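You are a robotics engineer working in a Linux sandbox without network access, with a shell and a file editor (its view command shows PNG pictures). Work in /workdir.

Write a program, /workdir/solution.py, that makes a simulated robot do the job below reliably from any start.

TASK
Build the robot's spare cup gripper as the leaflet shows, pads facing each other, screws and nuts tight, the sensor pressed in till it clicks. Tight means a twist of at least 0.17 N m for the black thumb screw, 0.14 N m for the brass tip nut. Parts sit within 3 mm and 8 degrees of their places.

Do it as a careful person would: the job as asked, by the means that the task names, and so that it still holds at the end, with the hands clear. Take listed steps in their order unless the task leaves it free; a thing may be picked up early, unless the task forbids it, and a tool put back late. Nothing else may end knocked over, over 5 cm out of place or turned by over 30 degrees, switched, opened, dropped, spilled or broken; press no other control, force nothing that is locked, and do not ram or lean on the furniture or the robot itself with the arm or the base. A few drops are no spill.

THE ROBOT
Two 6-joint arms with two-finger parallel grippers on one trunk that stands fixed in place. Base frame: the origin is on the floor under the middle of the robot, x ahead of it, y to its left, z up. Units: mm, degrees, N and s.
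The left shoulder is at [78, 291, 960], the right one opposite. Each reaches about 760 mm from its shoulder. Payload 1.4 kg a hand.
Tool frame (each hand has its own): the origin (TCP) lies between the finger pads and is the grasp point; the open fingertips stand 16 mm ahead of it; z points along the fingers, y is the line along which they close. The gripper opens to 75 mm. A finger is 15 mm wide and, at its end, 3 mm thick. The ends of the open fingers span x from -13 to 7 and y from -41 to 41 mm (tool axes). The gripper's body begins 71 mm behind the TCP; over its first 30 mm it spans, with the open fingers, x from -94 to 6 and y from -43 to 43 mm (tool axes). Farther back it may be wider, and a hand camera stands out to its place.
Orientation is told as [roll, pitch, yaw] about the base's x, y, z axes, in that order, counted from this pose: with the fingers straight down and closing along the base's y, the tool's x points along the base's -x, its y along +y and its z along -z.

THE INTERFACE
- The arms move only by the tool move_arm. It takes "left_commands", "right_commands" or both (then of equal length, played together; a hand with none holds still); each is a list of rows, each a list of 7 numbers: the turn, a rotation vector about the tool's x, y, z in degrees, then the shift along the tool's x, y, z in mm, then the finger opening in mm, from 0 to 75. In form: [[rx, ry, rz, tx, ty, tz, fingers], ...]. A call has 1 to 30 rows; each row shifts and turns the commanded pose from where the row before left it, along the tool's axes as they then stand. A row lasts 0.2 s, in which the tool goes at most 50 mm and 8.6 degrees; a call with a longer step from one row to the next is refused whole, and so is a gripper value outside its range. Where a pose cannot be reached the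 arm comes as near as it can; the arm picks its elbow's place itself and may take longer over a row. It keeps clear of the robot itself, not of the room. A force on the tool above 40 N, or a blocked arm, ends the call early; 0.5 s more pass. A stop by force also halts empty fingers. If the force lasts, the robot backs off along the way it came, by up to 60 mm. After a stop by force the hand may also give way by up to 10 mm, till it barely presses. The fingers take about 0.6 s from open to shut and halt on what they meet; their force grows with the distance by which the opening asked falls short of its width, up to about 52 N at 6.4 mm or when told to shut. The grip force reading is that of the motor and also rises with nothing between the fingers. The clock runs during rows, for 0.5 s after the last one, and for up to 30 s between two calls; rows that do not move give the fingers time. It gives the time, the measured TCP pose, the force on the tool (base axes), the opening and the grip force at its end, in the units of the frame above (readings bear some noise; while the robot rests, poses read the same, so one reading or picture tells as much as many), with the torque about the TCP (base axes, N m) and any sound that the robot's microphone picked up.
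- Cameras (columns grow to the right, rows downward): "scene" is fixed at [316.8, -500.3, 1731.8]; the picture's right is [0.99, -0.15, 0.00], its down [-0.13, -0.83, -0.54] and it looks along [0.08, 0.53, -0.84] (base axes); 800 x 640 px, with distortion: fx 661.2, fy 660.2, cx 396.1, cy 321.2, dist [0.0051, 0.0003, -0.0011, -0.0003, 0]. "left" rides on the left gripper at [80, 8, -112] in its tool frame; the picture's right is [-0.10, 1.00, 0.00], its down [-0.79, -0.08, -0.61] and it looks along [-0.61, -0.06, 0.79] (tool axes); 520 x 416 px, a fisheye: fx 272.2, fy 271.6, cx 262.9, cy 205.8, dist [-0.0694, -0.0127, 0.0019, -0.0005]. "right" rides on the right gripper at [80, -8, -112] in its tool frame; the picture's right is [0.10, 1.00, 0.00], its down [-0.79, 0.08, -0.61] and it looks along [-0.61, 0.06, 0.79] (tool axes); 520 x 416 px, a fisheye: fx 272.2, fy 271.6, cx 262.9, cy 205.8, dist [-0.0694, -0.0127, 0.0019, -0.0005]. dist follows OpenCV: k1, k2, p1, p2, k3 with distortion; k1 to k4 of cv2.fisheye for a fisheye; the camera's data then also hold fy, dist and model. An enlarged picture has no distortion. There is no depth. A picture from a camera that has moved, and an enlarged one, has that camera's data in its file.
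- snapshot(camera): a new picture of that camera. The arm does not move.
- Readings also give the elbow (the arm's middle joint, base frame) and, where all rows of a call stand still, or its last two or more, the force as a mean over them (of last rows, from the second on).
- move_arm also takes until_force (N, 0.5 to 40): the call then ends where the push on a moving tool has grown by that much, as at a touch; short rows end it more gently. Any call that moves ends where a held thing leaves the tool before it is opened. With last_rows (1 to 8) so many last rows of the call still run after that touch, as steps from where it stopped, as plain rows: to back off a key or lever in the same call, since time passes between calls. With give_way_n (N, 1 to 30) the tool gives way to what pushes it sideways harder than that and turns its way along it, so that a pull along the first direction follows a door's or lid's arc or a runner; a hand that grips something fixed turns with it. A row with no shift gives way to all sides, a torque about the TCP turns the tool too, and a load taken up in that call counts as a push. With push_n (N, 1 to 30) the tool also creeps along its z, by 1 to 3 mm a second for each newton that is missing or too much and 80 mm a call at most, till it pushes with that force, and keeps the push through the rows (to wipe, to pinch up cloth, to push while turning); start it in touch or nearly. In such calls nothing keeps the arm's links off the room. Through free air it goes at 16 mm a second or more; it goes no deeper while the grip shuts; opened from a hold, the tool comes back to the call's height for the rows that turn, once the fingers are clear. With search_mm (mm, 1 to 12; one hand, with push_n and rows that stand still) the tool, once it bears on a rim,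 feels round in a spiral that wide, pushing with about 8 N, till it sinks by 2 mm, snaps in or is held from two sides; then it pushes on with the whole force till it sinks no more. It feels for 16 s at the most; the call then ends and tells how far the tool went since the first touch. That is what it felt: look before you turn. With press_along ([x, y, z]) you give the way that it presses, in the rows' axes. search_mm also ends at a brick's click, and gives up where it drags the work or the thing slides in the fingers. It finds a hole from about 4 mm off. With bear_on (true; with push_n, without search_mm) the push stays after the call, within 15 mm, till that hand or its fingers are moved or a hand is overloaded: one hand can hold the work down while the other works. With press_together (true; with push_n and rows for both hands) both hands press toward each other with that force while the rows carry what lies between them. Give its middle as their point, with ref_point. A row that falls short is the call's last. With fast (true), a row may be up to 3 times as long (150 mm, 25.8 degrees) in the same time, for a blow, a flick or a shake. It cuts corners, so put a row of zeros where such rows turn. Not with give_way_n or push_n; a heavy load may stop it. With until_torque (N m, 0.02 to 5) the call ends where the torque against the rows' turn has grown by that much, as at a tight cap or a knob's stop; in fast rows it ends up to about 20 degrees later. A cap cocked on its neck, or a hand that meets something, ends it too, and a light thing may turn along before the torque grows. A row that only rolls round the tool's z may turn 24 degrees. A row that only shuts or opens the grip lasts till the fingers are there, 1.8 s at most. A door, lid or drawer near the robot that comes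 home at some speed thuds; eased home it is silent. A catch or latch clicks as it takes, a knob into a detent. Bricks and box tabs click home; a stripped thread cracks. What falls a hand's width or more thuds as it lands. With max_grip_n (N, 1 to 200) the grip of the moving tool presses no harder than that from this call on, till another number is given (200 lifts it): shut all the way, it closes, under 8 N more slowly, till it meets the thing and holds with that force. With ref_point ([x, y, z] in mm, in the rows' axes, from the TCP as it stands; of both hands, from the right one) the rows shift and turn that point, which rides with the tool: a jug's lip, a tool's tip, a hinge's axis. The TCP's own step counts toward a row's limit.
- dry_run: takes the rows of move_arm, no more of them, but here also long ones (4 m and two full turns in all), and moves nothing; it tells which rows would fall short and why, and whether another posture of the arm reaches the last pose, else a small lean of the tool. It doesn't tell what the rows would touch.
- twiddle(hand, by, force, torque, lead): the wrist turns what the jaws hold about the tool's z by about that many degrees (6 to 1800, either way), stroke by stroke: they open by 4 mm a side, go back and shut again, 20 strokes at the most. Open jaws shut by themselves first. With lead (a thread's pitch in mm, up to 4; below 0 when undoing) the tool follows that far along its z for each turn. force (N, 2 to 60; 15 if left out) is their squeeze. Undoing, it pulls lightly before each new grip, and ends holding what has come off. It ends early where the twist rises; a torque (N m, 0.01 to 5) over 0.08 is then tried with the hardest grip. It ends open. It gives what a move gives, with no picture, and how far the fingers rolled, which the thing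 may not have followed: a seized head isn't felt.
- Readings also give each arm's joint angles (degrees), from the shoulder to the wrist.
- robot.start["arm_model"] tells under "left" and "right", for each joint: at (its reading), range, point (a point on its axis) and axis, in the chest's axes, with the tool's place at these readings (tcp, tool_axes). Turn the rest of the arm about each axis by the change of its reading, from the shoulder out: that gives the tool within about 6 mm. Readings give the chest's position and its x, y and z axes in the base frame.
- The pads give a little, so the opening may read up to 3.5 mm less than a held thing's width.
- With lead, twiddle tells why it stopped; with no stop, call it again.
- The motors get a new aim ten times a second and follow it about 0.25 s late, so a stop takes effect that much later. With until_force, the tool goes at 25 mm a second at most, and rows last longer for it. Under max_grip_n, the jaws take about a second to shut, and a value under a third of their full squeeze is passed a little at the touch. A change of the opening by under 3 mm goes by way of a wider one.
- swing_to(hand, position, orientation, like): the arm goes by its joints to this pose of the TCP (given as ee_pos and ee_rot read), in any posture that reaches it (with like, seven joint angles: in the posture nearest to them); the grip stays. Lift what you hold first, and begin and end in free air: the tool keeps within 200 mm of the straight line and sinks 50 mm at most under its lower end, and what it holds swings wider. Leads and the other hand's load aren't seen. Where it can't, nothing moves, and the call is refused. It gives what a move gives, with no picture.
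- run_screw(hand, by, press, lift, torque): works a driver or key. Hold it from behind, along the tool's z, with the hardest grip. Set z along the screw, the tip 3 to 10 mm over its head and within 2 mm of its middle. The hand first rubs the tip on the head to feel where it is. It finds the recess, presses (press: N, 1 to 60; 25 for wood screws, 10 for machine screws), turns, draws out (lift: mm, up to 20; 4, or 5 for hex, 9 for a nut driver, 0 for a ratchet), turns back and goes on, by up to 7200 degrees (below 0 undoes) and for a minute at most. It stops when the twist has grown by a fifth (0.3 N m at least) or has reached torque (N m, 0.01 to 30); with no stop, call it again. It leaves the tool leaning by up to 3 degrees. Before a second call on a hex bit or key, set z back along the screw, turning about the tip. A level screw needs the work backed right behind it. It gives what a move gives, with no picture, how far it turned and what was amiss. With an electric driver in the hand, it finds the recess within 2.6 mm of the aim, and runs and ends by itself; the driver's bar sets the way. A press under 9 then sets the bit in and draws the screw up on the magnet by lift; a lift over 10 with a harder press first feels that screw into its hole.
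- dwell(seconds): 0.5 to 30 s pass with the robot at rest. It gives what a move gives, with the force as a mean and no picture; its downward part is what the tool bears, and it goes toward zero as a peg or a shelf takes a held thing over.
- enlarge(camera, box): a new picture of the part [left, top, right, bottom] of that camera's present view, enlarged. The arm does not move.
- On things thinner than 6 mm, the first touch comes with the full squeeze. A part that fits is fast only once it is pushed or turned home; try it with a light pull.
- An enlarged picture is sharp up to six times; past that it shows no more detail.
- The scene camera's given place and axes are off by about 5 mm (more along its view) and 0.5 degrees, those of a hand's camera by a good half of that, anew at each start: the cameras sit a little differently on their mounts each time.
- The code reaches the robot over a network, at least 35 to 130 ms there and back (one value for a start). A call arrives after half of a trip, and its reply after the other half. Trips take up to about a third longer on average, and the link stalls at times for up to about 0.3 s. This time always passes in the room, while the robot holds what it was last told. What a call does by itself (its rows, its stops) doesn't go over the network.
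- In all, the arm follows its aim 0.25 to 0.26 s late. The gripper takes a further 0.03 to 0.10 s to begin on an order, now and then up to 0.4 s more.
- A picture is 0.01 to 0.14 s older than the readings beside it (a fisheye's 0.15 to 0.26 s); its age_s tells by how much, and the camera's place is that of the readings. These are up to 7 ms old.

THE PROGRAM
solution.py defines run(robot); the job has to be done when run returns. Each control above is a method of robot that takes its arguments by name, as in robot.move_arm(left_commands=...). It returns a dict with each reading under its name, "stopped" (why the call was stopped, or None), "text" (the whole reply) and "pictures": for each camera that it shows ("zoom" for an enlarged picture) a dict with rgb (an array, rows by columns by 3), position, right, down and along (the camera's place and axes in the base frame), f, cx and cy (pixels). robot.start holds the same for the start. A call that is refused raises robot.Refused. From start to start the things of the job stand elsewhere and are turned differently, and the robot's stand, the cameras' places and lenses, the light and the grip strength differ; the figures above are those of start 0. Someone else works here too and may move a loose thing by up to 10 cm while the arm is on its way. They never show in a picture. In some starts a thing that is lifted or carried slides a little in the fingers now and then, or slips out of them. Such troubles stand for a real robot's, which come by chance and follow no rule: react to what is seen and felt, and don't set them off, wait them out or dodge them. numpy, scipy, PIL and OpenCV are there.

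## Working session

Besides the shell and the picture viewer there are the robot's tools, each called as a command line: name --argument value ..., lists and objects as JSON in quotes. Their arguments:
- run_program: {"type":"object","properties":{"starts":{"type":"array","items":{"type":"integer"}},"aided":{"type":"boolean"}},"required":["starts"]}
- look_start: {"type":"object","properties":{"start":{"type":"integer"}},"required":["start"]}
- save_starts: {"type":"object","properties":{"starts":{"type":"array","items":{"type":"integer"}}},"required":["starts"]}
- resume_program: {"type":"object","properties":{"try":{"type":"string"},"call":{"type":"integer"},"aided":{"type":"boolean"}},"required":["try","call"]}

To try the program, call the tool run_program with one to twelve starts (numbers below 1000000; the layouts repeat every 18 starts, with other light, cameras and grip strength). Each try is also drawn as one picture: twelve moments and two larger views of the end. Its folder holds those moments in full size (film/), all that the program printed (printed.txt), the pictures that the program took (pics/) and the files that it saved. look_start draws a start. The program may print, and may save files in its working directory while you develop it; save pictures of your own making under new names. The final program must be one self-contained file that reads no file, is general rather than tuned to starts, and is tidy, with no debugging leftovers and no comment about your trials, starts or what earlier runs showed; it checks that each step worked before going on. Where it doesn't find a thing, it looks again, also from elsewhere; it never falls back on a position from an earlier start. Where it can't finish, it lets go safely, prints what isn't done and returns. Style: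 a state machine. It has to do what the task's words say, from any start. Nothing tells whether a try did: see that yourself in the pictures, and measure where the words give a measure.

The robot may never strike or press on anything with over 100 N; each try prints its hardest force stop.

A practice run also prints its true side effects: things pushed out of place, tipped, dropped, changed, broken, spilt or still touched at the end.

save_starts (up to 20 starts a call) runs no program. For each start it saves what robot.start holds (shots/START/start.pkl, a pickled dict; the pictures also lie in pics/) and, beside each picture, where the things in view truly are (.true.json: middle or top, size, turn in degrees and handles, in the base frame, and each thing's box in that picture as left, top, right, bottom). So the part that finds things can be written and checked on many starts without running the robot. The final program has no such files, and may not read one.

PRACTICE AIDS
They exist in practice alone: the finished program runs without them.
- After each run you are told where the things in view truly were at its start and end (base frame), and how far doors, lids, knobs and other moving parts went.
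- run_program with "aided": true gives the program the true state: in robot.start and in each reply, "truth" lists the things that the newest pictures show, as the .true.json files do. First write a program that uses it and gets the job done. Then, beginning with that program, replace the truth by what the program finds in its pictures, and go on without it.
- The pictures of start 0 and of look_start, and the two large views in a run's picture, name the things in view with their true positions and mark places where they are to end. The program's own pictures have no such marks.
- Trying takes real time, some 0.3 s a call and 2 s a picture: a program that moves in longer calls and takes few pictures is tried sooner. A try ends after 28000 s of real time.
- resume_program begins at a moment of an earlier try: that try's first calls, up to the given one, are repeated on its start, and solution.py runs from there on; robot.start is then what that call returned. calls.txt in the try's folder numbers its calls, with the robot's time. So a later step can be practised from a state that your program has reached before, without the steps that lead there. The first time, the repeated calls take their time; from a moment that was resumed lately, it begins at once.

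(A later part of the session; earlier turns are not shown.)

```bash
cd /workdir; cat src/ma_skills.py
```

```text
from m9_plan import *
def log(*a): pass


# ----------------------------------------------------------------------------
# Carrying out one move
# ----------------------------------------------------------------------------

class Handling:
    def __init__(self, cell, move):
        self.cell, self.move = cell, move
        self.arm, self.part, self.kind, self.hold, self.seat = move.arm, move.part, move.part.kind, move.hold, move.seat
        self.group = [(self.kind.shape, np.eye(4))]
        self.misses = self.retakes = 0
        self.veer = np.zeros(2)
        self.fallen = False

    # Picking up

    def grip_pose(self, rise=0.0):
        """The tool's pose for the planned hold, on the part as it was last seen."""
        seen = self.kind.nearest(self.part.frame, self.move.start)
        axes = flat(yaw=yaw_of(seen @ inv(self.move.start))) @ self.move.start @ self.hold.tool
        return pose((seen @ self.hold.tool)[:3, 3] + UP * rise, axes[:3, :3])

    def headroom(self, tool):
        """How far the tool has to rise till its fingertips are over the part."""
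        return self.part.corners()[:, 2].max() - apply(tool, jaws_shape(self.hold.width).corners())[:, 2].min()

    def recognise(self):
        """Look anew at whatever lies where the part is thought to be. Returns what is amiss, or None."""
        cell, part = self.cell, self.part
        view = self.arm.view(part.corners(), 30 if part.hole is None else 60)
        if part.hole is None:
            cell.parts.remove(part)
            around = part.centre() + grid((-45, 45), (-45, 45), (0,))
            kinds = [kind for kind in KINDS if kind is self.kind or kind is not DOWEL and (cell.loose(kind) or cell.lacking(kind))]
            seen = Scan(cell, view, part.centre()).parts(kinds, np.vstack([around, part.corners()]))
            for other in sorted(seen, key=lambda other: norm(other.centre() - part.centre()))[:1]:
                if norm(other.centre() - part.centre()) > 15:
                    break
                if other.kind is not self.kind or gap(self.kind.nearest(other.frame, part.frame), part.frame)[1] > 10:
                    return "the %s lies otherwise than was thought" % other.kind.name
                cell.parts.remove(other)
                part.frame = other.frame
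            cell.parts.append(part)
        if not self.refit(view, 8 if part.hole is None else 12):
            cell.parts.remove(part)
            return "the %s is not where it was seen" % self.kind.name
        return None

    def refit(self, view, reach):
        """Measure the part's place more finely, and from its size the hand's height over it. False: it is plainly not there."""
        cell, part, group = self.cell, self.part, list(self.group)
        blockers = cell.blockers(part)
        if part.hole is not None:
            group.append((BOARD.shape, inv(part.hole)))
            blockers = [blocker for blocker in blockers if blocker[0] is not BOARD.shape]
        slack = slack_about(part.frame, pose(part.centre()), (reach, reach, 0.5, 0.5, 0.5, 3))
        found = search([view], group, [part.frame], reach, slack, blockers)
        if found.score < 0.33:
            return found.count < 15
        level, part.frame = part.centre()[2], found.frame
        doubt = min(reach, 7.5) / 3 / max(unit(view.camera[:3, 3] - part.centre())[2], 0.4)
        slack = slack_about(part.frame, pose(part.centre()), (3, 3, 3, 0.5, 0.5, 3))
        part.frame = search_in_depth([view], group, part.frame, doubt, slack, blockers).frame
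        lift = UP * (level - part.centre()[2])
        log('LIFT', round(lift[2], 1))
        part.frame, self.arm.trim = shifted(part.frame, lift), shifted(self.arm.trim, lift)
        return True

    def holding(self):
        width, leeway = self.hold.width, 4 * self.hold.rough
        return max(1.2, width - 5 - 2 * leeway) < self.arm.opening < width + 2 + leeway

    def close(self, astray):
        """Shut the jaws on the part, which lies so far from where the hold wants it. Returns whether they have it."""
        arm = self.arm
        arm.set_jaws(0, max_grip_n=200)
        if not self.holding():
            arm.set_jaws(self.hold.width + 2 * Planner.SIDE_ROOM)
            arm.rise(self.headroom(arm.tool()) + 16)
            return False
        arm.held, arm.grasp = self.part, step(step_of(astray) * (1, 0, 1, 0, 1, 0)) @ inv(self.hold.tool)
        return True

    def pick(self):
        arm, part = self.arm, self.part
        lift = self.headroom(self.grip_pose()) + 16
        arm.travel(self.grip_pose(lift), self.hold.width + 2 * Planner.SIDE_ROOM)
        if amiss := self.recognise():
            raise Setback(amiss)
        arm.settle(self.grip_pose(lift - 10), 1.5)
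        arm.settle(self.grip_pose(4), 1.0)
        self.refit(arm.view(part.corners(), 25 if self.kind is DOWEL else 8), 4)
        arm.settle(self.grip_pose())
        if not self.close(inv(arm.tool()) @ self.kind.nearest(part.frame, self.move.start) @ self.hold.tool):
            raise Setback("the jaws did not close on the %s" % self.kind.name)
        part.outlook = 0.0
        arm.rise(30, 4.0)
        self.check_held()

    def check_held(self):
        if not self.holding():
            raise Setback("the %s slipped out of the jaws" % self.kind.name)

    # Looking at the held part

    def held_frame(self):
        return self.arm.tool() @ self.arm.grasp

    def sight_held(self, views, reach):
        """Find the part between the jaws, in which it may have slid or swung."""
        arm, tool = self.arm, self.arm.tool()
        pivot = tool @ flat(z=10)
        blockers = self.cell.blockers(self.part)
        slack = slack_about(self.held_frame(), pivot, (reach / 3, 0.4, reach / 3, 0.7, reach / 2, 1.5))
        found = fit(views, self.group, self.held_frame(), slack, blockers, (8, 4))
        if found.score < 0.45 and found.count > 25:
            frames = [pivot @ spin(y=pitch) @ inv(pivot) @ self.held_frame() for pitch in span(30, 6)]
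            slack = slack_about(self.held_frame(), pivot, (4, 0.6, 4, 1, 6, 2))
            rival = search(views, self.group, frames, 8, slack, blockers, level=False, keep=3)
            if rival.score > found.score + 0.12 and rival.count > 0.6 * found.count:
                found = rival
        if found.score > 0.33 and self.misses in (3, 7):
            found = search_in_depth(views, self.group, found.frame, 1.5, slack, blockers)
        if found.score > 0.33:
            log('grasp change', step_of(inv(pivot) @ found.frame @ inv(self.held_frame()) @ pivot))
            arm.grasp = inv(tool) @ found.frame
        return found.score > 0.33

    def sight(self, reach=2.0):
        """Measure anew where the hand, the held part and its seat are."""
        self.check_held()
        views = self.cell.sight_seat(self.arm, self.seat, apply(self.held_frame(), self.kind.shape.corners()), reach)
        return self.sight_held(views, reach)

    # Putting in

    def goal(self):
        return self.kind.nearest(self.seat.frame(self.cell.housing), self.move.end)

    def foot(self):
        """The middle of the end that goes in first, in the part's own frame."""
        return UP * self.kind.height * (self.move.end[2, 2] < 0)

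    def sole(self):
        """Points round that middle."""
        corners = self.kind.shape.corners()
        return corners[np.abs(corners[:, 2] - self.foot()[2]) < 1] * (0.75, 0.75, 0) + self.foot()

    def offset(self):
        return apply(self.held_frame(), self.foot()) - apply(self.goal(), self.foot())

    def height(self):
        """How far the part still has to go down, where it is highest."""
        return (apply(self.held_frame(), self.sole()) - apply(self.goal(), self.sole()))[:, 2].max()

    def aside(self):
        """How far beside the seat to aim: farther with each miss, and mostly along the line of sight, which is least sure."""
        along = unit((self.arm.tool()[:3, :3] @ self.arm.mount[:3, 3])[:2])
        reach, angle = max(self.misses - 1, 0), np.radians(137.5 * (self.misses - 2))
        return min(0.35 * reach, 3.0) * np.cos(angle) * along + min(0.2 * reach, 0.7) * np.sin(angle) * along[::-1] * (1, -1)

    def tool_for(self, height):
        return shifted(self.goal(), (*self.aside() - self.veer, height)) @ inv(self.arm.grasp)

    def check_grasp(self):
        """The hand follows a part that has swung in the jaws only as far as it has reach and room."""
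        tool, swung = self.tool_for(self.seat.rest), norm(self.arm.grasp[:3, 2] - self.hold.tool[2, :3])
        if swung > 0.1 and (swung > 0.45 or self.cell.strain(self.arm, tool[None], self.seat.top + 14)[0] == np.inf
                            or self.cell.room(self.arm.solids(tool)[:2], 1) < 0.5):
            raise Setback("the %s has swung in the jaws" % self.kind.name)

    def bring(self, height, within):
        self.check_grasp()
        self.arm.settle(self.tool_for(height), within, 4, apply(self.arm.grasp, self.sole()), 4.0)

    def sink(self, height, pace=1.2):
        """Push the part down to this height, and return the height that it is then seen at."""
        self.check_grasp()
        self.arm.steer(self.tool_for(height), pace, free=False, until_force=16)
        self.sight()
        log('DIP', self.misses, round(height, 1), step_of(inv(self.goal()) @ self.held_frame()), self.arm.force)
        return self.height() if norm(self.offset()[:2]) < 4 else np.inf

    def lift(self, height):
        self.arm.rise(max(height - self.offset()[2], 1), 3.0)

    def enter(self, entry):
        """Get past one close fit: hover over it, dip, and look whether the part went in."""
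        rest = self.seat.rest
        while self.misses < 12:
            self.bring(entry + 3, 1.5)
            for _ in range(3):
                self.sight()
                log('align', self.offset(), turn_of((self.held_frame() @ inv(self.goal()))[:3, :3]))
                close = norm(self.offset()[:2] - self.aside() + self.veer) < 1.8
                self.bring(entry + 2, 0.6)
                if close:
                    break
            for depth in (4, 7):
                height = self.sink(max(entry - depth, rest - 2))
                if height < max(entry - 3, rest + 1.3):
                    return
                if height > entry - 1:
                    break
            self.veer = np.clip(self.veer + 0.5 * np.clip(self.offset()[:2] - self.aside(), -1.5, 1.5), -1.5, 1.5)
            self.misses += 1
            self.lift(entry + 3)
        raise Setback("the %s does not go in" % self.kind.name)

    def lower(self):
        """Bring a part that has entered all the way down; ease it back where it cocks. Returns whether it got there."""
        for attempt in range(3):
            if self.sink(self.seat.rest - 1 - attempt, 3.0) < self.seat.rest + (3 if self.kind is SENSOR else 1.6):
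                return True
            self.arm.steer(self.tool_for(self.offset()[2] + 1), free=False)
        return False

    def offer(self):
        """Carry the part over its seat and get it started."""
        self.arm.travel(self.tool_for(self.seat.top + 14))
        self.sight(5.0)
        self.cell.clicked = False
        self.bring(self.seat.top + 3, 1.0)
        for entry in self.seat.entries:
            self.enter(entry)

    def push_home(self):
        while not self.lower():
            self.misses += 3
            self.lift(self.seat.entries[-1] + 3)
            self.enter(self.seat.entries[-1])
        if self.kind is SENSOR:
            self.click_in()
        if self.seat.root().kind is RACK and self.kind is not NUT:
            centre_rack(self.cell, self.arm, self.seat, self.sight)

    def click_in(self):
        """Press harder step by step till the catch is heard."""
        motors = self.arm.motors
        for force in (8, 14, 20, 26):
            if self.cell.clicked:
                break
            self.arm.press(motors, force)
            self.arm.press(motors, 1.5)

    def release(self):
        arm, tool = self.arm, self.arm.tool()
        self.part.frame, arm.held = self.held_frame(), None
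        arm.set_jaws(self.hold.width + Planner.SIDE_ROOM)
        arm.settle(shifted(tool, UP * 2), 1.5, 2)
        arm.steer(shifted(tool, UP * (self.headroom(tool) + 12)), 6.0)

    def retake(self):
        """Take hold again of a part that has not gone all the way down."""
        tool = self.kind.nearest(self.part.frame, self.move.end) @ self.hold.tool
        self.arm.travel(shifted(tool, UP * (self.headroom(tool) + 12)), self.hold.width + 2 * Planner.SIDE_ROOM)
        self.cell.sight_seat(self.arm, self.seat, self.part.corners(), 4.0)
        self.arm.settle(shifted(tool, UP * (self.headroom(tool) + 3)), 1.0)
        self.arm.settle(shifted(tool, UP * 0.7))
        self.retakes += 1
        return self.close(inv(self.arm.tool()) @ tool)

    # Putting down

    def note_fall(self):
        """The part has left the jaws. Returns whether that was over its seat."""
        over_seat = self.seat and norm(self.offset()[:2]) < 15
        self.arm.held, self.fallen = None, True
        self.arm.set_jaws(self.hold.width + Planner.SIDE_ROOM)
        return over_seat

    def draw_out(self):
        """Lift the part clear of its seat. Returns False if it is caught there."""
        if not self.seat or norm(self.offset()[:2]) > 25:
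            return True
        self.arm.relax()
        self.arm.steer(shifted(self.arm.tool(), UP * max(self.seat.top + 14 - self.offset()[2], 1)), 3.0, False, until_force=20)
        return self.offset()[2] > self.seat.top + 6

    def set_down(self, end):
        """Lay the part down, to be taken up again in another way. If it has swung far, the table sets it straight."""
        arm = self.arm
        if not self.hold.rough:
            self.sight_held([arm.view(apply(self.held_frame(), self.kind.shape.corners()))], 4.0)
        planned = end @ self.hold.tool
        for share in (1, 0.6, 0.3, 0):
            tool = blend(planned, end @ inv(arm.grasp), share)
            lowest = [apply(frame, self.kind.shape.corners())[:, 2].min() for frame in (end, tool @ arm.grasp)]
            tool = shifted(tool, UP * (lowest[0] - lowest[1]))
            if self.cell.strain(arm, tool[None], 40)[0] < np.inf and self.cell.room(arm.solids(tool)[1:2], 4) >= 4:
                break
        arm.travel(shifted(tool, UP * 25))
        self.check_held()
        arm.settle(shifted(tool, UP * 12), 0.7 if self.kind is DOWEL else 1.5)
        arm.steer(shifted(tool, UP * -3.5), 1.5, False, until_force=14)
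        arm.relax()
        self.release()
        self.part.frame = shifted(end, (self.part.frame - end)[:3, 3] * (1, 1, 0))
        if self.part.hole is not None and end is self.move.start:
            self.part.frame = self.cell.fixtures["board"][1] @ self.part.hole
        else:
            self.part.hole = None
        self.recognise()


def rack_astray(cell, arm, seat, height=30):
    """How far the post of the rack under a seat has slid along the housing, at this height."""
    rack = seat.root()
    frame = rack.part.frame if rack.part else arm.tool() @ arm.grasp
    return (apply(frame, UP * height) - rack.home(cell.housing)[:3, 3]) @ cell.housing[:3, 0]


def centre_rack(cell, arm, seat, sight):
    """A rack slides easily; push it back to its place by the part that the hand holds."""
    if abs(rack_astray(cell, arm, seat)) < 1.3:
        return
    for _ in range(8):
        astray = rack_astray(cell, arm, seat)
        log('centre', astray)
        if abs(astray) < 0.8:
            break
        arm.shift(cell.housing[:3, 0] * -np.clip(astray, -2.5, 2.5), 1.0)
        sight()
    arm.relax()


class Winding:
    """Turns a screw or nut down, stroke by stroke. At the last the jaws slip on it: their squeeze sets the twist."""

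    PITCH = 1.0
    TIGHT = 0.22
    LAST_STROKE = 28

    def __init__(self, cell, seat, arm, hold, tool, stroke):
        self.cell, self.seat, self.arm, self.hold, self.stroke = cell, seat, arm, hold, stroke
        self.first = shifted(tool, -seat.frame(cell.housing)[:3, 3])
        self.foot = seat.part.frame[:3, 3]
        self.wide = hold.width + 9
        self.angle = self.unseen = 0.0
        self.idle_torques = [0.07]

    def height(self):
        return self.foot[2] - self.seat.home(self.cell.housing)[2, 3]

    def tool(self, rise=0.0):
        return orbit(shifted(self.first, self.foot + UP * rise), self.foot, [-self.angle])[0]

    def sight(self):
        found = self.cell.sight_seated(self.arm, self.seat, self.seat.part)
        frame = self.seat.frame(self.cell.housing)
        log('HEIGHT', round(self.height(), 1), step_of(inv(frame) @ found.frame), round(found.score, 2))
        height = (found.frame - frame)[2, 3] if found.score > 0.3 else self.height()
        self.seat.part.frame = shifted(frame, UP * max(height, 0))
        self.foot, self.unseen = self.seat.part.frame[:3, 3], 0.0

    def hover(self):
        self.arm.travel(self.tool(22), self.wide)
        self.sight()

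    def descend(self):
        self.arm.settle(self.tool(9), 1.0)
        self.arm.settle(self.tool(), 1.0)

    def turn_to(self, angle, opening, drift, **options):
        """Carry the jaws round to this angle, clockwise from the start of a stroke. Returns why they stopped early, or None."""
        stopped = self.arm.circle(self.tool(), self.foot, self.angle - angle, drift, opening, **options)
        self.angle = self.stroke / 2
        self.angle -= yaw_of(self.arm.tool() @ inv(self.tool()))
        return stopped

    def stroke_on(self, length, squeeze, **options):
        """Open, go back, take hold and turn, with a pull toward where the part belongs. Returns why that stopped early, or None."""
        arm, start = self.arm, (self.stroke - length) / 2
        self.turn_to(start, self.wide, np.zeros(3), max_grip_n=200)
        self.angle = start
        if self.unseen > 650:
            arm.play([])
            self.sight()
        arm.settle(self.tool(), 1.8, 3)
        drift = np.clip(self.seat.home(self.cell.housing)[:3, 3] - self.foot, (-1.5, -1.5, -0.7), (1.5, 1.5, -0.4))
        stopped = self.turn_to(start + length, 0, drift, max_grip_n=squeeze, **options)
        turned = self.angle - start
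        log('WIND', round(turned), squeeze, round(self.height(), 1), arm.torque, arm.force, arm.opening, bool(stopped))
        if abs(arm.opening + 1 - self.hold.width) > 3:
            raise Setback("the jaws lost the %s" % self.seat.kind.name)
        self.foot = self.foot + np.r_[drift[:2] * turned / length, -min(self.PITCH * turned / 360, self.height())]
        self.unseen += turned
        return stopped

    def twist(self):
        return self.arm.torque[2] - np.median(self.idle_torques)

    def run_down(self, torque):
        """Long strokes, till the twist rises or the thread should be used up."""
        for _ in range(int((self.height() / self.PITCH + 1) * 360 / self.stroke) + 1):
            if self.stroke_on(self.stroke, 36, until_torque=torque) or self.twist() > self.TIGHT:
                break
            self.idle_torques.append(self.arm.torque[2])

    def pull_tight(self):
        """Short strokes with a squeeze that grows till the twist is enough twice over. Returns False if it turns freely."""
        squeeze, enough = 36, 0
        for _ in range(6):
            self.unseen = np.inf
            self.stroke_on(min(self.LAST_STROKE, self.stroke), squeeze)
            enough = enough + 1 if self.twist() > self.TIGHT else 0
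            if self.twist() < 0.08 or enough == 2:
                break
            squeeze += 0 if enough else 4
        return enough == 2

    def wind(self):
        for torque in np.linspace(0.12, 0.2, 6):
            self.run_down(torque)
            if self.pull_tight():
                return True
        return False

    def centre(self):
        """Bring the rack back by its nut, with too light a hold to turn that."""
        self.descend()
        self.arm.set_jaws(0, max_grip_n=12)
        centre_rack(self.cell, self.arm, self.seat, self.sight)

    def withdraw(self):
        tool = self.arm.tool()
        self.arm.set_jaws(self.wide, max_grip_n=200)
        self.arm.steer(shifted(tool, UP * 22), 6.0)
```

```bash
cd /workdir; cat src/m6_arm.py; cat dev/harness.py; cat dev/ed.py
```

```text
from m2_kin import *
from m4_parts import *
from m5_vision import *


# ----------------------------------------------------------------------------
# One arm. Tool poses are true ones unless they are called commands.
# ----------------------------------------------------------------------------

class Setback(Exception):
    """Something did not go as planned; the state machine tries again."""


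def camera_of(picture):
    axes = np.transpose([picture["right"], picture["down"], picture["along"]])
    return pose(picture["position"], Rotation.from_matrix(axes).as_matrix())


def box_round(lens, local, smallest):
    """The part of a camera's whole picture that shows these points of the camera's frame."""
    slopes = local[:, :2] / np.maximum(local[:, 2:], 5.0)
    if lens["model"] == "fisheye":
        radius = np.maximum(norm(slopes), 1e-6)
        angle = np.minimum(np.arctan(radius), 1.05)
        slopes = slopes * (angle * np.polyval(np.r_[lens["dist"][::-1], 1], angle ** 2) / radius)[:, None]
    size = np.array(np.shape(lens["rgb"])[1::-1])
    pixels = np.clip(slopes * lens["f"] + (lens["cx"], lens["cy"]), 0, size)
    half = np.minimum(np.maximum(np.ptp(pixels, axis=0), smallest), size) / 2
    centre = np.clip((pixels.min(0) + pixels.max(0)) / 2, half, size - half)
    return [int(round(value)) for value in np.r_[centre - half, centre + half]]


class Arm:
    WIDEST = 75.0
    FOLDED = np.array([0.0, -18, 116, 72, 90, 0])
    FRICTION = np.array([0.06, 0.26, 0.12, 0.58, 0.52, 0.57])
    LAG = np.array([0, 0, 0, 0.3, 0.3, 0.3])
    STIFFNESS = np.array([3.0, 7, 6, 0.16, 0.15, 0.11])
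    ONSET = np.array([0.15, 0.3, 0.3, 0.62, 0.6, 0.62])
    BACKLASH = np.array([0.156, 0.07, 0, 0.03, 0.08, 0.058])

    def __init__(self, cell, side):
        start = cell.robot.start
        self.cell, self.side = cell, side
        self.chain = Chain(start["arm_model"][side], np.array(start["chest position"]))
        self.lens = start["pictures"][side]
        self.joints = np.zeros(6)
        self.read(start)
        self.aim, self.corrections = self.reading, 0
        self.asked = self.WIDEST
        self.mount = inv(self.reading) @ camera_of(self.lens)
        self.calibration = Calibration(self.chain, self.mount)
        self.calibrated = False
        self.trim = np.eye(4)
        self.held, self.grasp = None, None
        self.failures = []
        self.parked = self.FOLDED + (-45, 0, 0, 0, 0, 0)

    def read(self, reply):
        side = self.side
        axes = Rotation.from_euler("xyz", reply[side + "_ee_rot"], degrees=True).as_matrix() @ FINGERS_DOWN
        self.reading = pose(reply[side + "_ee_pos"], axes)
        self.motors = np.array(reply[side + "_joint angles"], float)[Chain.MOVING]
        finer = self.chain.inverse(self.reading)[0][0]
        if np.abs(finer - self.motors).max() < 1:
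            self.motors = finer
        self.joints = np.clip(self.joints, self.motors - self.BACKLASH, self.motors + self.BACKLASH)
        self.force = np.array(reply[side + "_force"], float)
        self.torque = np.array(reply[side + "_wrist_torque"], float)
        self.opening = float(reply[side + "_opening"])

    def tool_at(self, joints):
        return self.trim @ self.calibration.camera(joints) @ inv(self.mount)

    def tool(self):
        return self.tool_at(self.joints)

    def command_for(self, tool):
        command = tool
        for _ in range(3):
            joints = self.chain.inverse(command)[0][0]
            command = tool @ inv(self.tool_at(joints)) @ self.chain.forward(joints)[0]
        return command

    def joints_for(self, tool):
        """The joint angles that come nearest to this tool pose."""
        joints = self.chain.inverse(self.command_for(tool))[0][0]
        return np.clip(joints, self.chain.limits[:, 0] + 1, self.chain.limits[:, 1] - 1)

    def wariness(self, tools):
        """How often a step has lately failed near each of these tool poses."""
        return sum(((norm(tools[:, :3, 3] - failed[:3, 3]) < 50) & (np.einsum("nij,ij->n", tools[:, :3, :3], failed[:3, :3]) > 2.85)
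                    for failed in self.failures), np.zeros(len(tools)))

    def solids(self, tool, opening=None):
        solids = [(jaws_shape(round(self.opening if opening is None else opening)), tool), (wrist_shape(), tool)]
        return solids + ([(self.held.kind.shape, tool @ self.grasp)] if self.held else [])

    def links(self, joints):
        """A rough shape of the arm from its foot to its wrist."""
        shape, points = Shape("arm"), self.chain.forward(joints)[1]
        points[0, 2] -= 40
        for ends in zip(points[:4], points[1:]):
            shape.hull(np.vstack([end + 36 * grid(*[(-1, 1)] * 3) for end in ends]))
        return shape

    def jaws(self):
        """The jaws as they hide things; pads that press on a part don't hide its sides."""
        return jaws_shape(round(self.opening + (2.6 if self.held else 0)))

    def blockers(self):
        tool = self.tool()
        return [(self.jaws(), tool, 0.8), (wrist_shape(), tool, -3), (self.links(self.joints), np.eye(4), 0)]

    # Moving

    def play(self, commands, rest=2, **options):
        """Send one row for each command. Returns why the arm stopped early, or None."""
        rows = []
        for command in commands:
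            for piece in self.line_to(command, 49.0, sharpest=25.5 if "fast" in options else 8.5):
                change, self.aim = step_of(inv(self.aim) @ piece), piece
                rows.append([*map(float, change[3:]), *map(float, change[:3]), self.asked])
        rows += [[0.0] * 6 + [self.asked]] * rest
        for first in range(0, len(rows), 30):
            reply = self.cell.call("move_arm", **{self.side + "_commands": rows[first:first + 30]}, **options)
            if reply["stopped"] or "out of reach" in reply["text"]:
                self.aim, self.corrections = self.reading, 0
                return reply["stopped"] or "out of reach"
        return None

    def line_to(self, command, pace=20.0, start=None, sharpest=7.0):
        start = self.aim if start is None else start
        distance, angle = gap(start, command)
        count = int(np.ceil(max(distance / pace, angle / sharpest, 1e-3)))
        return [blend(start, command, (k + 1) / count) for k in range(count)]

    def shift(self, by, pace=20.0, **options):
        return self.play(self.line_to(shifted(self.aim, by), pace), **options)

    def lead(self, change):
        """How far past their goal the joints have to be sent for friction to let them move by this much."""
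        lead = self.FRICTION * np.sign(change)
        for _ in range(12):
            lead = self.FRICTION * np.tanh((change + lead) / self.ONSET)
        return lead

    def steer(self, tool, pace=15.0, free=True, **options):
        """Go straight to a tool pose, allowing for backlash and friction. free: nothing is touched on the way."""
        way = self.chain.inverse(self.line_to(self.command_for(tool), pace, self.chain.forward(self.joints)[0]))[0]
        way += self.BACKLASH * np.tanh((way - self.joints) / 0.04)
        stopped = self.play([self.chain.forward(motors)[0] for motors in way + self.lead(way - self.motors)], **options)
        if free and not stopped:
            self.correct_aim(way[-1])
        return stopped

    def correct_aim(self, expected):
        """The motors' aim is not told; where they come to rest in free air shows it."""
        share = max(0.2, 1 / (1.6 + self.corrections))
        self.aim = self.chain.forward(self.chain.inverse(self.aim)[0][0] + share * (self.motors - expected))[0]
        self.corrections += 1

    def miss(self, tool, points):
        """How far the worst of these points of the tool lies from where it should; height counts less."""
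        return norm((apply(tool, points) - apply(self.tool(), points)) * (1, 1, 0.4)).max()

    def settle(self, tool, within=0.7, tries=4, points=((0, 0, 10),), pace=15.0):
        for _ in range(tries):
            if self.miss(tool, points) < within and gap(self.tool(), tool)[1] < max(within, 0.9):
                break
            self.steer(tool, pace)

    def circle(self, tool, centre, by, drift, opening, **options):
        """Set the jaws, then turn from a tool pose about the vertical through a drifting point; the wrist is sent ahead."""
        shares = np.linspace(0, 1, int(abs(by) / 16) + 3)
        shares = 0.7 * shares + 0.3 * (0.5 - 0.5 * np.cos(np.pi * shares))
        tools = [shifted(turned, share * drift) for share, turned in zip(shares, orbit(tool, centre, by * shares))]
        way = self.chain.inverse([self.command_for(tool) for tool in tools])[0]
        rates = np.gradient(way, axis=0)[1:]
        sent = way[1:] + self.lead(rates)
        sent[:-1] += rates[:-1] * self.LAG
        self.asked = float(opening)
        return self.play([self.aim] + [self.chain.forward(joints)[0] for joints in sent], 1, fast=True, **options)

    def press(self, joints, force):
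        """Send the soft joints as far past these angles as it takes to push down with this force."""
        tool, points, axes = self.chain.forward(joints)
        moments = (axes * np.cross(apply(tool, (0, 0, 10)) - points, -UP * force)).sum(1) / 1000
        return self.play(self.line_to(self.chain.forward(joints + moments / self.STIFFNESS)[0], 3.0))

    def relax(self):
        """Stop pushing on whatever the hand is caught in."""
        self.play([self.reading])

    def rise(self, height, pace=6.0):
        self.steer(shifted(self.tool(), UP * height), pace, free=False)

    def set_jaws(self, opening, **options):
        self.asked = float(np.clip(opening, 0, self.WIDEST))
        self.play([], rest=2, **options)

    def route(self, goal, height, opening):
        """Joint angles on a way up to this height, across and down to the goal, and the room that it lacks."""
        ladders = []
        for joints in (self.joints, goal):
            tool = self.tool_at(joints)
            rises = np.arange(height - tool[2, 3], 0, -35.0)[::-1]
            ladders.append([joints] + [self.joints_for(shifted(tool, UP * rise)) for rise in rises])
        up, down = ladders
        count = int(np.ceil(np.abs((down[-1] - up[-1]) / (3, 4, 4, 8, 8, 12)).max() + 1e-3))
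        way = up[:-1] + list(np.linspace(up[-1], down[-1], count + 1)) + down[-2::-1]
        tools = [self.tool_at(joints) for joints in way]
        rooms = np.array([self.cell.room(self.solids(tool, opening), 25, self.held) for tool in tools])
        spots = np.array([tool[:3, 3] for tool in tools])
        wanted = np.minimum(22, np.minimum(*(min(rooms[k], 8) - 2 + 0.5 * norm((spots - spots[k])[:, :2]) for k in (0, -1))))
        return way, max(0.0, (wanted - rooms).max())

    def swing(self, goal, opening=None):
        """Go to these joint angles, over whatever stands in the way."""
        self.cell.make_way(self)
        self.asked = self.asked if opening is None else float(min(opening, self.WIDEST))
        widest = self.opening if self.held else max(self.opening, self.asked)
        lowest = min(self.tool()[2, 3], self.tool_at(goal)[2, 3])
        if norm((self.tool() - self.tool_at(goal))[:2, 3]) > 60:
            hanging = self.tool()[2, 3] - min(apply(frame, shape.corners())[:, 2].min() for shape, frame in self.solids(self.tool()))
            tallest = max([kind.height for kind in KINDS if self.cell.loose(kind) or self.cell.lacking(kind)], default=0)
            lowest = max(lowest, TABLE + tallest + 12 + hanging)
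        best = None
        for height in np.r_[lowest, np.arange(lowest + 25, TABLE + 330, 30)]:
            way, lack = self.route(goal, height, widest)
            if best is None or lack < best[1] - 1:
                best = way, lack
            if lack < 1:
                break
        commands = [self.aim]
        for joints in best[0][1:]:
            commands += self.line_to(self.chain.forward(joints)[0], 8.0, commands[-1])
        if stopped := self.play(thinned(commands, 32 if self.held else 44), rest=3):
            raise Setback("the %s arm was stopped on its way: %s" % (self.side, stopped))
        self.corrections = 0
        self.correct_aim(goal - self.lead(goal - best[0][-2]))

    def travel(self, tool, opening=None, within=2.0):
        if gap(self.tool(), tool)[0] > 80:
            self.trim = np.eye(4)
        self.swing(self.joints_for(tool), opening)
        if within:
            self.settle(tool, within, 2)

    # Looking

    def view(self, points, margin=8.0):
        """An enlarged picture of these points and so much round them."""
        camera = self.tool() @ self.mount
        local = apply(inv(camera), points)
        local = np.vstack([local + corner for corner in grid((-margin, margin), (-margin, margin), (0,))])
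        reply = self.cell.call("enlarge", camera=self.side, box=box_round(self.lens, local, 87))
        return View(reply["pictures"]["zoom"], camera, [(self.jaws(), inv(self.mount), 0.8)])

    def viewpoints(self, target, distances, slants):
        """Tool poses within reach, and their joint angles, from which the camera sees a point past the fingers."""
        heading = np.degrees(np.arctan2(*(target - self.chain.base)[1::-1]))
        lean, swing, roll, distance, slant = grid(np.arange(-30, 76, 15), span(40, 20), span(100, 25), distances, slants).T
        tools = (flat(yaw=heading) @ turns(np.outer(lean, (0, -1, 0))) @ turns(np.outer(swing, (1, 0, 0)))
                 @ turns(np.outer(roll, UP)) @ pose(axes=FINGERS_DOWN))
        seen = self.mount[:3, 3] + distance[:, None] * turns(np.outer(slant, (0, -1, 0)))[:, :3, 2]
        tools[:, :3, 3] = target - np.einsum("nij,nj->ni", tools[:, :3, :3], seen)
        joints, spare = self.chain.inverse(tools)
        usable = (spare > 7) & (joints[:, 2] > 42)
        return tools[usable], joints[usable]


def thinned(commands, pace):
    """Rows as long as allowed along a finely stepped way, with a gentle start and end."""
    kept, last = [], commands[0]
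    left = np.r_[np.cumsum([gap(a, b)[0] for a, b in zip(commands, commands[1:])][::-1])[::-1], 0]
    for k in range(1, len(commands) - 1):
        distance, angle = gap(last, commands[k + 1])
        if angle > 8.4 or distance > min(pace, 16 + 0.5 * min(left[k], left[0] - left[k])):
            last = commands[k]
            kept.append(last)
    return kept + commands[-1:]
"""Dev-only logging round the program: wraps robot calls and fits."""
import sys,os,time,pickle,inspect
os.environ.setdefault('OMP_NUM_THREADS','1')
import numpy as np,cv2
np.set_printoptions(precision=2,suppress=True,linewidth=200)
LOG=None; S=dict(n=0,clock=0,pic=0,t0=time.time(),depth=0)
def log(*a):
    global LOG
    if LOG is None: LOG=open('log.txt','w')
    print('%4d %6.1f'%(S['n'],S['clock']),*a,file=LOG,flush=True)
def caller(k=2,n=3):
    out=[]; f=sys._getframe(k)
    while f and len(out)<n:
        nm=f.f_code.co_name
        if nm not in('call','play','w','<listcomp>','<genexpr>','<lambda>','run','slide','shift','call2','sw2','steer'): out.append(nm)
        f=f.f_back
    return '<'.join(out)
class Spy:
    def __init__(s,robot): s._r=robot; s.start=robot.start; s.Refused=robot.Refused; s.last=robot.start
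    def __getattr__(s,name):
        fn=getattr(s._r,name)
        def w(**kw):
            S['n']+=1
            try: r=fn(**kw)
            except s.Refused as e: log('REFUSED',name,e); raise
            S['clock']=r.get('clock',S['clock']); s.last=r
            if name in('enlarge','snapshot'):
                S['pic']+=1
                for p in r['pictures'].values(): p['n']=S['n']; p['cam']=kw['camera']
                return r
            h=kw.get('hand') or ('left' if 'left_commands' in kw else 'right')
            extra=[l for l in r['text'].split('\n') if l and not l.startswith(('left_','right_','chest','clock')) and 'joints allow' not in l]
            o={k:v for k,v in kw.items() if 'commands' not in k}
            log(' ',h[0],name if name!='move_arm' else len(kw[h+'_commands']),caller(2,2),np.array(r[h+'_ee_pos']),'F',np.array(r[h+'_force']),'T',np.array(r[h+'_wrist_torque']),'op',r[h+'_opening'],r[h+'_gripper_force'],o or '',' | '.join(extra))
            return r
        return w
def install(M,save=True):
    """M: list of modules sharing the names."""
    m0=M[0]; init=m0.View.__init__
    def vinit(self,picture,*a,**k): init(self,picture,*a,**k); self.n=picture.get('n',0); self.cam=picture.get('cam','?')
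    m0.View.__init__=vinit
    def wrapfit(fn,name):
        sig=inspect.signature(fn)
        def w(*a,**k):
            S['depth']+=1; t=time.time()
            try: F=fn(*a,**k)
            finally: S['depth']-=1
            if S['depth']==0 and not S.get('quiet'):
                b=sig.bind(*a,**k); b.apply_defaults(); A=b.arguments; fr=A['frame'] if 'frame' in A else min(A['frames'],key=lambda f:m0.gap(f,F.frame)[1])
                nm=A['group'][0][0].name; d=np.r_[F.frame[:3,3]-fr[:3,3],m0.turn_of(F.frame[:3,:3]@fr[:3,:3].T)]
                log('   fit',nm,caller(2,2),[(v.cam[0],v.n) for v in A['views']],'score %.2f n %d'%(F.score,F.count),'d',d,'%.2fs'%(time.time()-t))
                if save:
                    rec=dict(name=nm,who=caller(2,3),views=[dict(n=v.n,cam=v.cam,camera=v.camera,f=v.f,centre=v.centre,screens=[(s.name,p,g,s.blocks if s.name in('arm','jaws') else None) for s,p,g in v.screens],px=m0.Outline(v,A['group'],F.frame,A['blockers'],6).pixels(F.frame).astype(np.float32)) for v in A['views']],group=[(s.name,p) for s,p in A['group']],frame=F.frame,start=fr,slack=A.get('slack',A.get('stiffness')),score=F.score,info=F.information,blockers=[(s.name,p,g) for s,p,g in A['blockers']])
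                    with open('fits.pkl','ab') as f: pickle.dump(rec,f)
            return F
        return w
    for name in('fit','search','search_in_depth'):
        w=wrapfit(getattr(m0,name),name)
        for m in M:
            if hasattr(m,name): setattr(m,name,w)
def mods():
    import glob,importlib
    d=S.get('src','/workdir/src'); sys.path.insert(0,d)
    return [importlib.import_module(os.path.basename(f)[:-3]) for f in sorted(glob.glob(d+'/m*.py'))][::-1]

def drive(robot,resume=None,stop=None,hook=None,prepare=None):
    """Run the job with logging and checkpoints. resume: run folder whose checkpoint at this clock is loaded."""
    import glob,traceback
    import faulthandler; faulthandler.dump_traceback_later(S.get('limit',4300),exit=True,file=open('hang.txt','w'))
    M=mods(); install(M); m=M[0]; spy=Spy(robot)
    for x in M: x.log=log; x.print=lambda *a: log('PRINT',*a)
    cv2.setNumThreads(1)
    fixed={'robot':spy}
    for k in m.KINDS+[m.BOARD]: fixed['k'+k.name]=k; fixed['s'+k.name]=k.shape
    for s in (m.HOUSING,m.CRADLE,m.LEAFLET): fixed['s'+s.name]=s
    ids={id(v):k for k,v in fixed.items()}
    class P(pickle.Pickler):
        def persistent_id(s,o): return ids.get(id(o))
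    class U(pickle.Unpickler):
        def persistent_load(s,k): return fixed[k]
    def enter(job,state):
        h=job.handling; nm=state.__name__; kind=h.kind.name if h and nm not in('choose','take_stock') else ''
        log('STATE',nm,kind,'real %.0f cpu %.0f'%(time.time()-S['t0'],time.process_time()))
        for lens in [job.cell.lens]+[a.lens for a in job.cell.arms]: lens['rgb']=np.zeros(np.shape(lens['rgb'])[:2]+(0,))
        with open('ck_%d_%.1f.pkl'%(S['n'],S['clock']),'wb') as f: P(f).dump((job,nm,S['n']))
        if stop and stop(job,nm,kind): return None
        return state()
    m.Job.enter=enter; state=None
    QF=open('q.txt','w'); call=m.Cell.call; sw=m.Cell.sight_work
    def call2(cell,name,**k):
        r=call(cell,name,**k)
        for a in cell.arms:
            if a.side+'_commands' in k: print('m',S['n'],a.side,*a.chain.inverse(a.reading)[0][0].round(3),*a.chain.inverse(a.aim)[0][0].round(3),*a.force,*a.torque,file=QF,flush=True)
        return r
    def sw2(cell,arm,views,*a):
        ok=sw(cell,arm,views,*a)
        if ok: print('s',S['n'],arm.side,*arm.chain.inverse(arm.reading)[0][0].round(3),*arm.chain.inverse(arm.tool())[0][0].round(3),*(arm.tool()-arm.reading)[:3,3].round(2),file=QF,flush=True)
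        return ok
    m.Cell.call=call2; m.Cell.sight_work=sw2
    if robot.start.get('clock',1)>0:
        job,nm,S['n']=U(open(glob.glob('/workdir/runs/%s/ck_%d_*.pkl'%resume)[0],'rb')).load(); state=getattr(job,nm); upgrade(job,m)
        for a in job.cell.arms:
            if a.side+'_ee_pos' in robot.start: a.read(robot.start)
    else: job=m.Job(spy)
    if prepare: state=prepare(job,m) or state
    try: hook(job,m) if hook else job.run(state)
    except Exception: log(traceback.format_exc()); print(traceback.format_exc()[-600:])
    print('seated',sum(bool(s.part) for st in job.steps for s in st),'real %.0f cpu %.0f'%(time.time()-S['t0'],time.process_time()))

def droppy(job,m,p,kinds,window=(2,8)):
    """Dev only: let go of the held part on the way, to exercise the recovery."""
    rng=np.random.default_rng(int(abs(job.cell.eye[0,3])*1000)); close=m.Handling.close; call=m.Cell.call; done={}
    def close2(h,astray):
        ok=close(h,astray); S['drop']=None; key=(h.kind.name,sum(bool(s.part) for s in job.seats))
        if ok and not h.retakes and h.kind.name.split()[-1] in kinds and key not in done and rng.random()<p:
            S['drop']=S['clock']+rng.uniform(*window); done[key]=1
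        return ok
    def call2(cell,name,**k):
        h=job.handling; key=h and h.arm.side+'_commands'
        if S.get('drop') and key in k and h.arm.held and 'until_force' not in k:
            i=max(int((S['drop']-S['clock'])/0.2),0); w=min(h.hold.width+8,75)
            if i<len(k[key]) and i<24:
                S['drop']=None; rows=[list(r) for r in k[key][:i+3]]
                for r in rows[i:]: r[6]=w
                k[key]=rows+[[0]*6+[w]]*2+[[0]*7]*2
                r=dict(call(cell,name,**k)); r['stopped']='the held thing left the tool'; h.arm.asked=0.0
                t=call(cell,'snapshot',camera='scene').get('truth',[]); H=m.inv(cell.housing)
                log('NOTE DROP',h.kind.name.split()[-1],m.apply(H,h.held_frame()[:3,3]).round().astype(int))
                log('TRUTH',[x for x in t if h.kind.name.split()[-1] in str(x)])
                return r
        return call(cell,name,**k)
    m.Handling.close=close2; m.Cell.call=call2

def upgrade(job,m):
    c=job.cell; c.__dict__.setdefault('littered',False); job.__dict__.setdefault('searches',0)
    for p in c.parts:
        if not hasattr(p,'hole'):
            p.hole=None
            for x,y in m.DOWEL_HOLES*(p.kind is m.DOWEL and not p.seat):
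                f=c.fixtures['board'][1]@m.flat(x,y,6)
                if m.gap(f,p.frame)[0]<6 and m.tilt_of(p.frame)<20: p.hole=m.flat(x,y,6); p.frame=f
    if job.handling: job.handling.__dict__.setdefault('veer',np.zeros(2)); job.handling.__dict__.setdefault('fallen',False)
import glob
def path(k): return glob.glob('/workdir/src/%s*.py'%k)[0]
def edit(k,*pairs):
    p=path(k); s=open(p).read()
    for a,b in zip(pairs[::2],pairs[1::2]):
        assert s.count(a)==1,(p,a,s.count(a))
        s=s.replace(a,b)
    open(p,'w').write(s)
def redef(k,name,text):
    """Replace the def called name (first match) by text."""
    import re
    p=path(k); L=open(p).read().split('\n')
    i=[n for n,l in enumerate(L) if re.match(r'\s*(def|class) %s\\b'.replace('\\\\','\\')%name,l)][0]; ind=len(L[i])-len(L[i].lstrip()); j=i+1
    while j<len(L) and (not L[j].strip() or len(L[j])-len(L[j].lstrip())>ind): j+=1
    while not L[j-1].strip(): j-=1
    if not text: j+=1
    L[i:j]=text.strip('\n').split('\n') if text else []
    open(p,'w').write('\n'.join(L))
```

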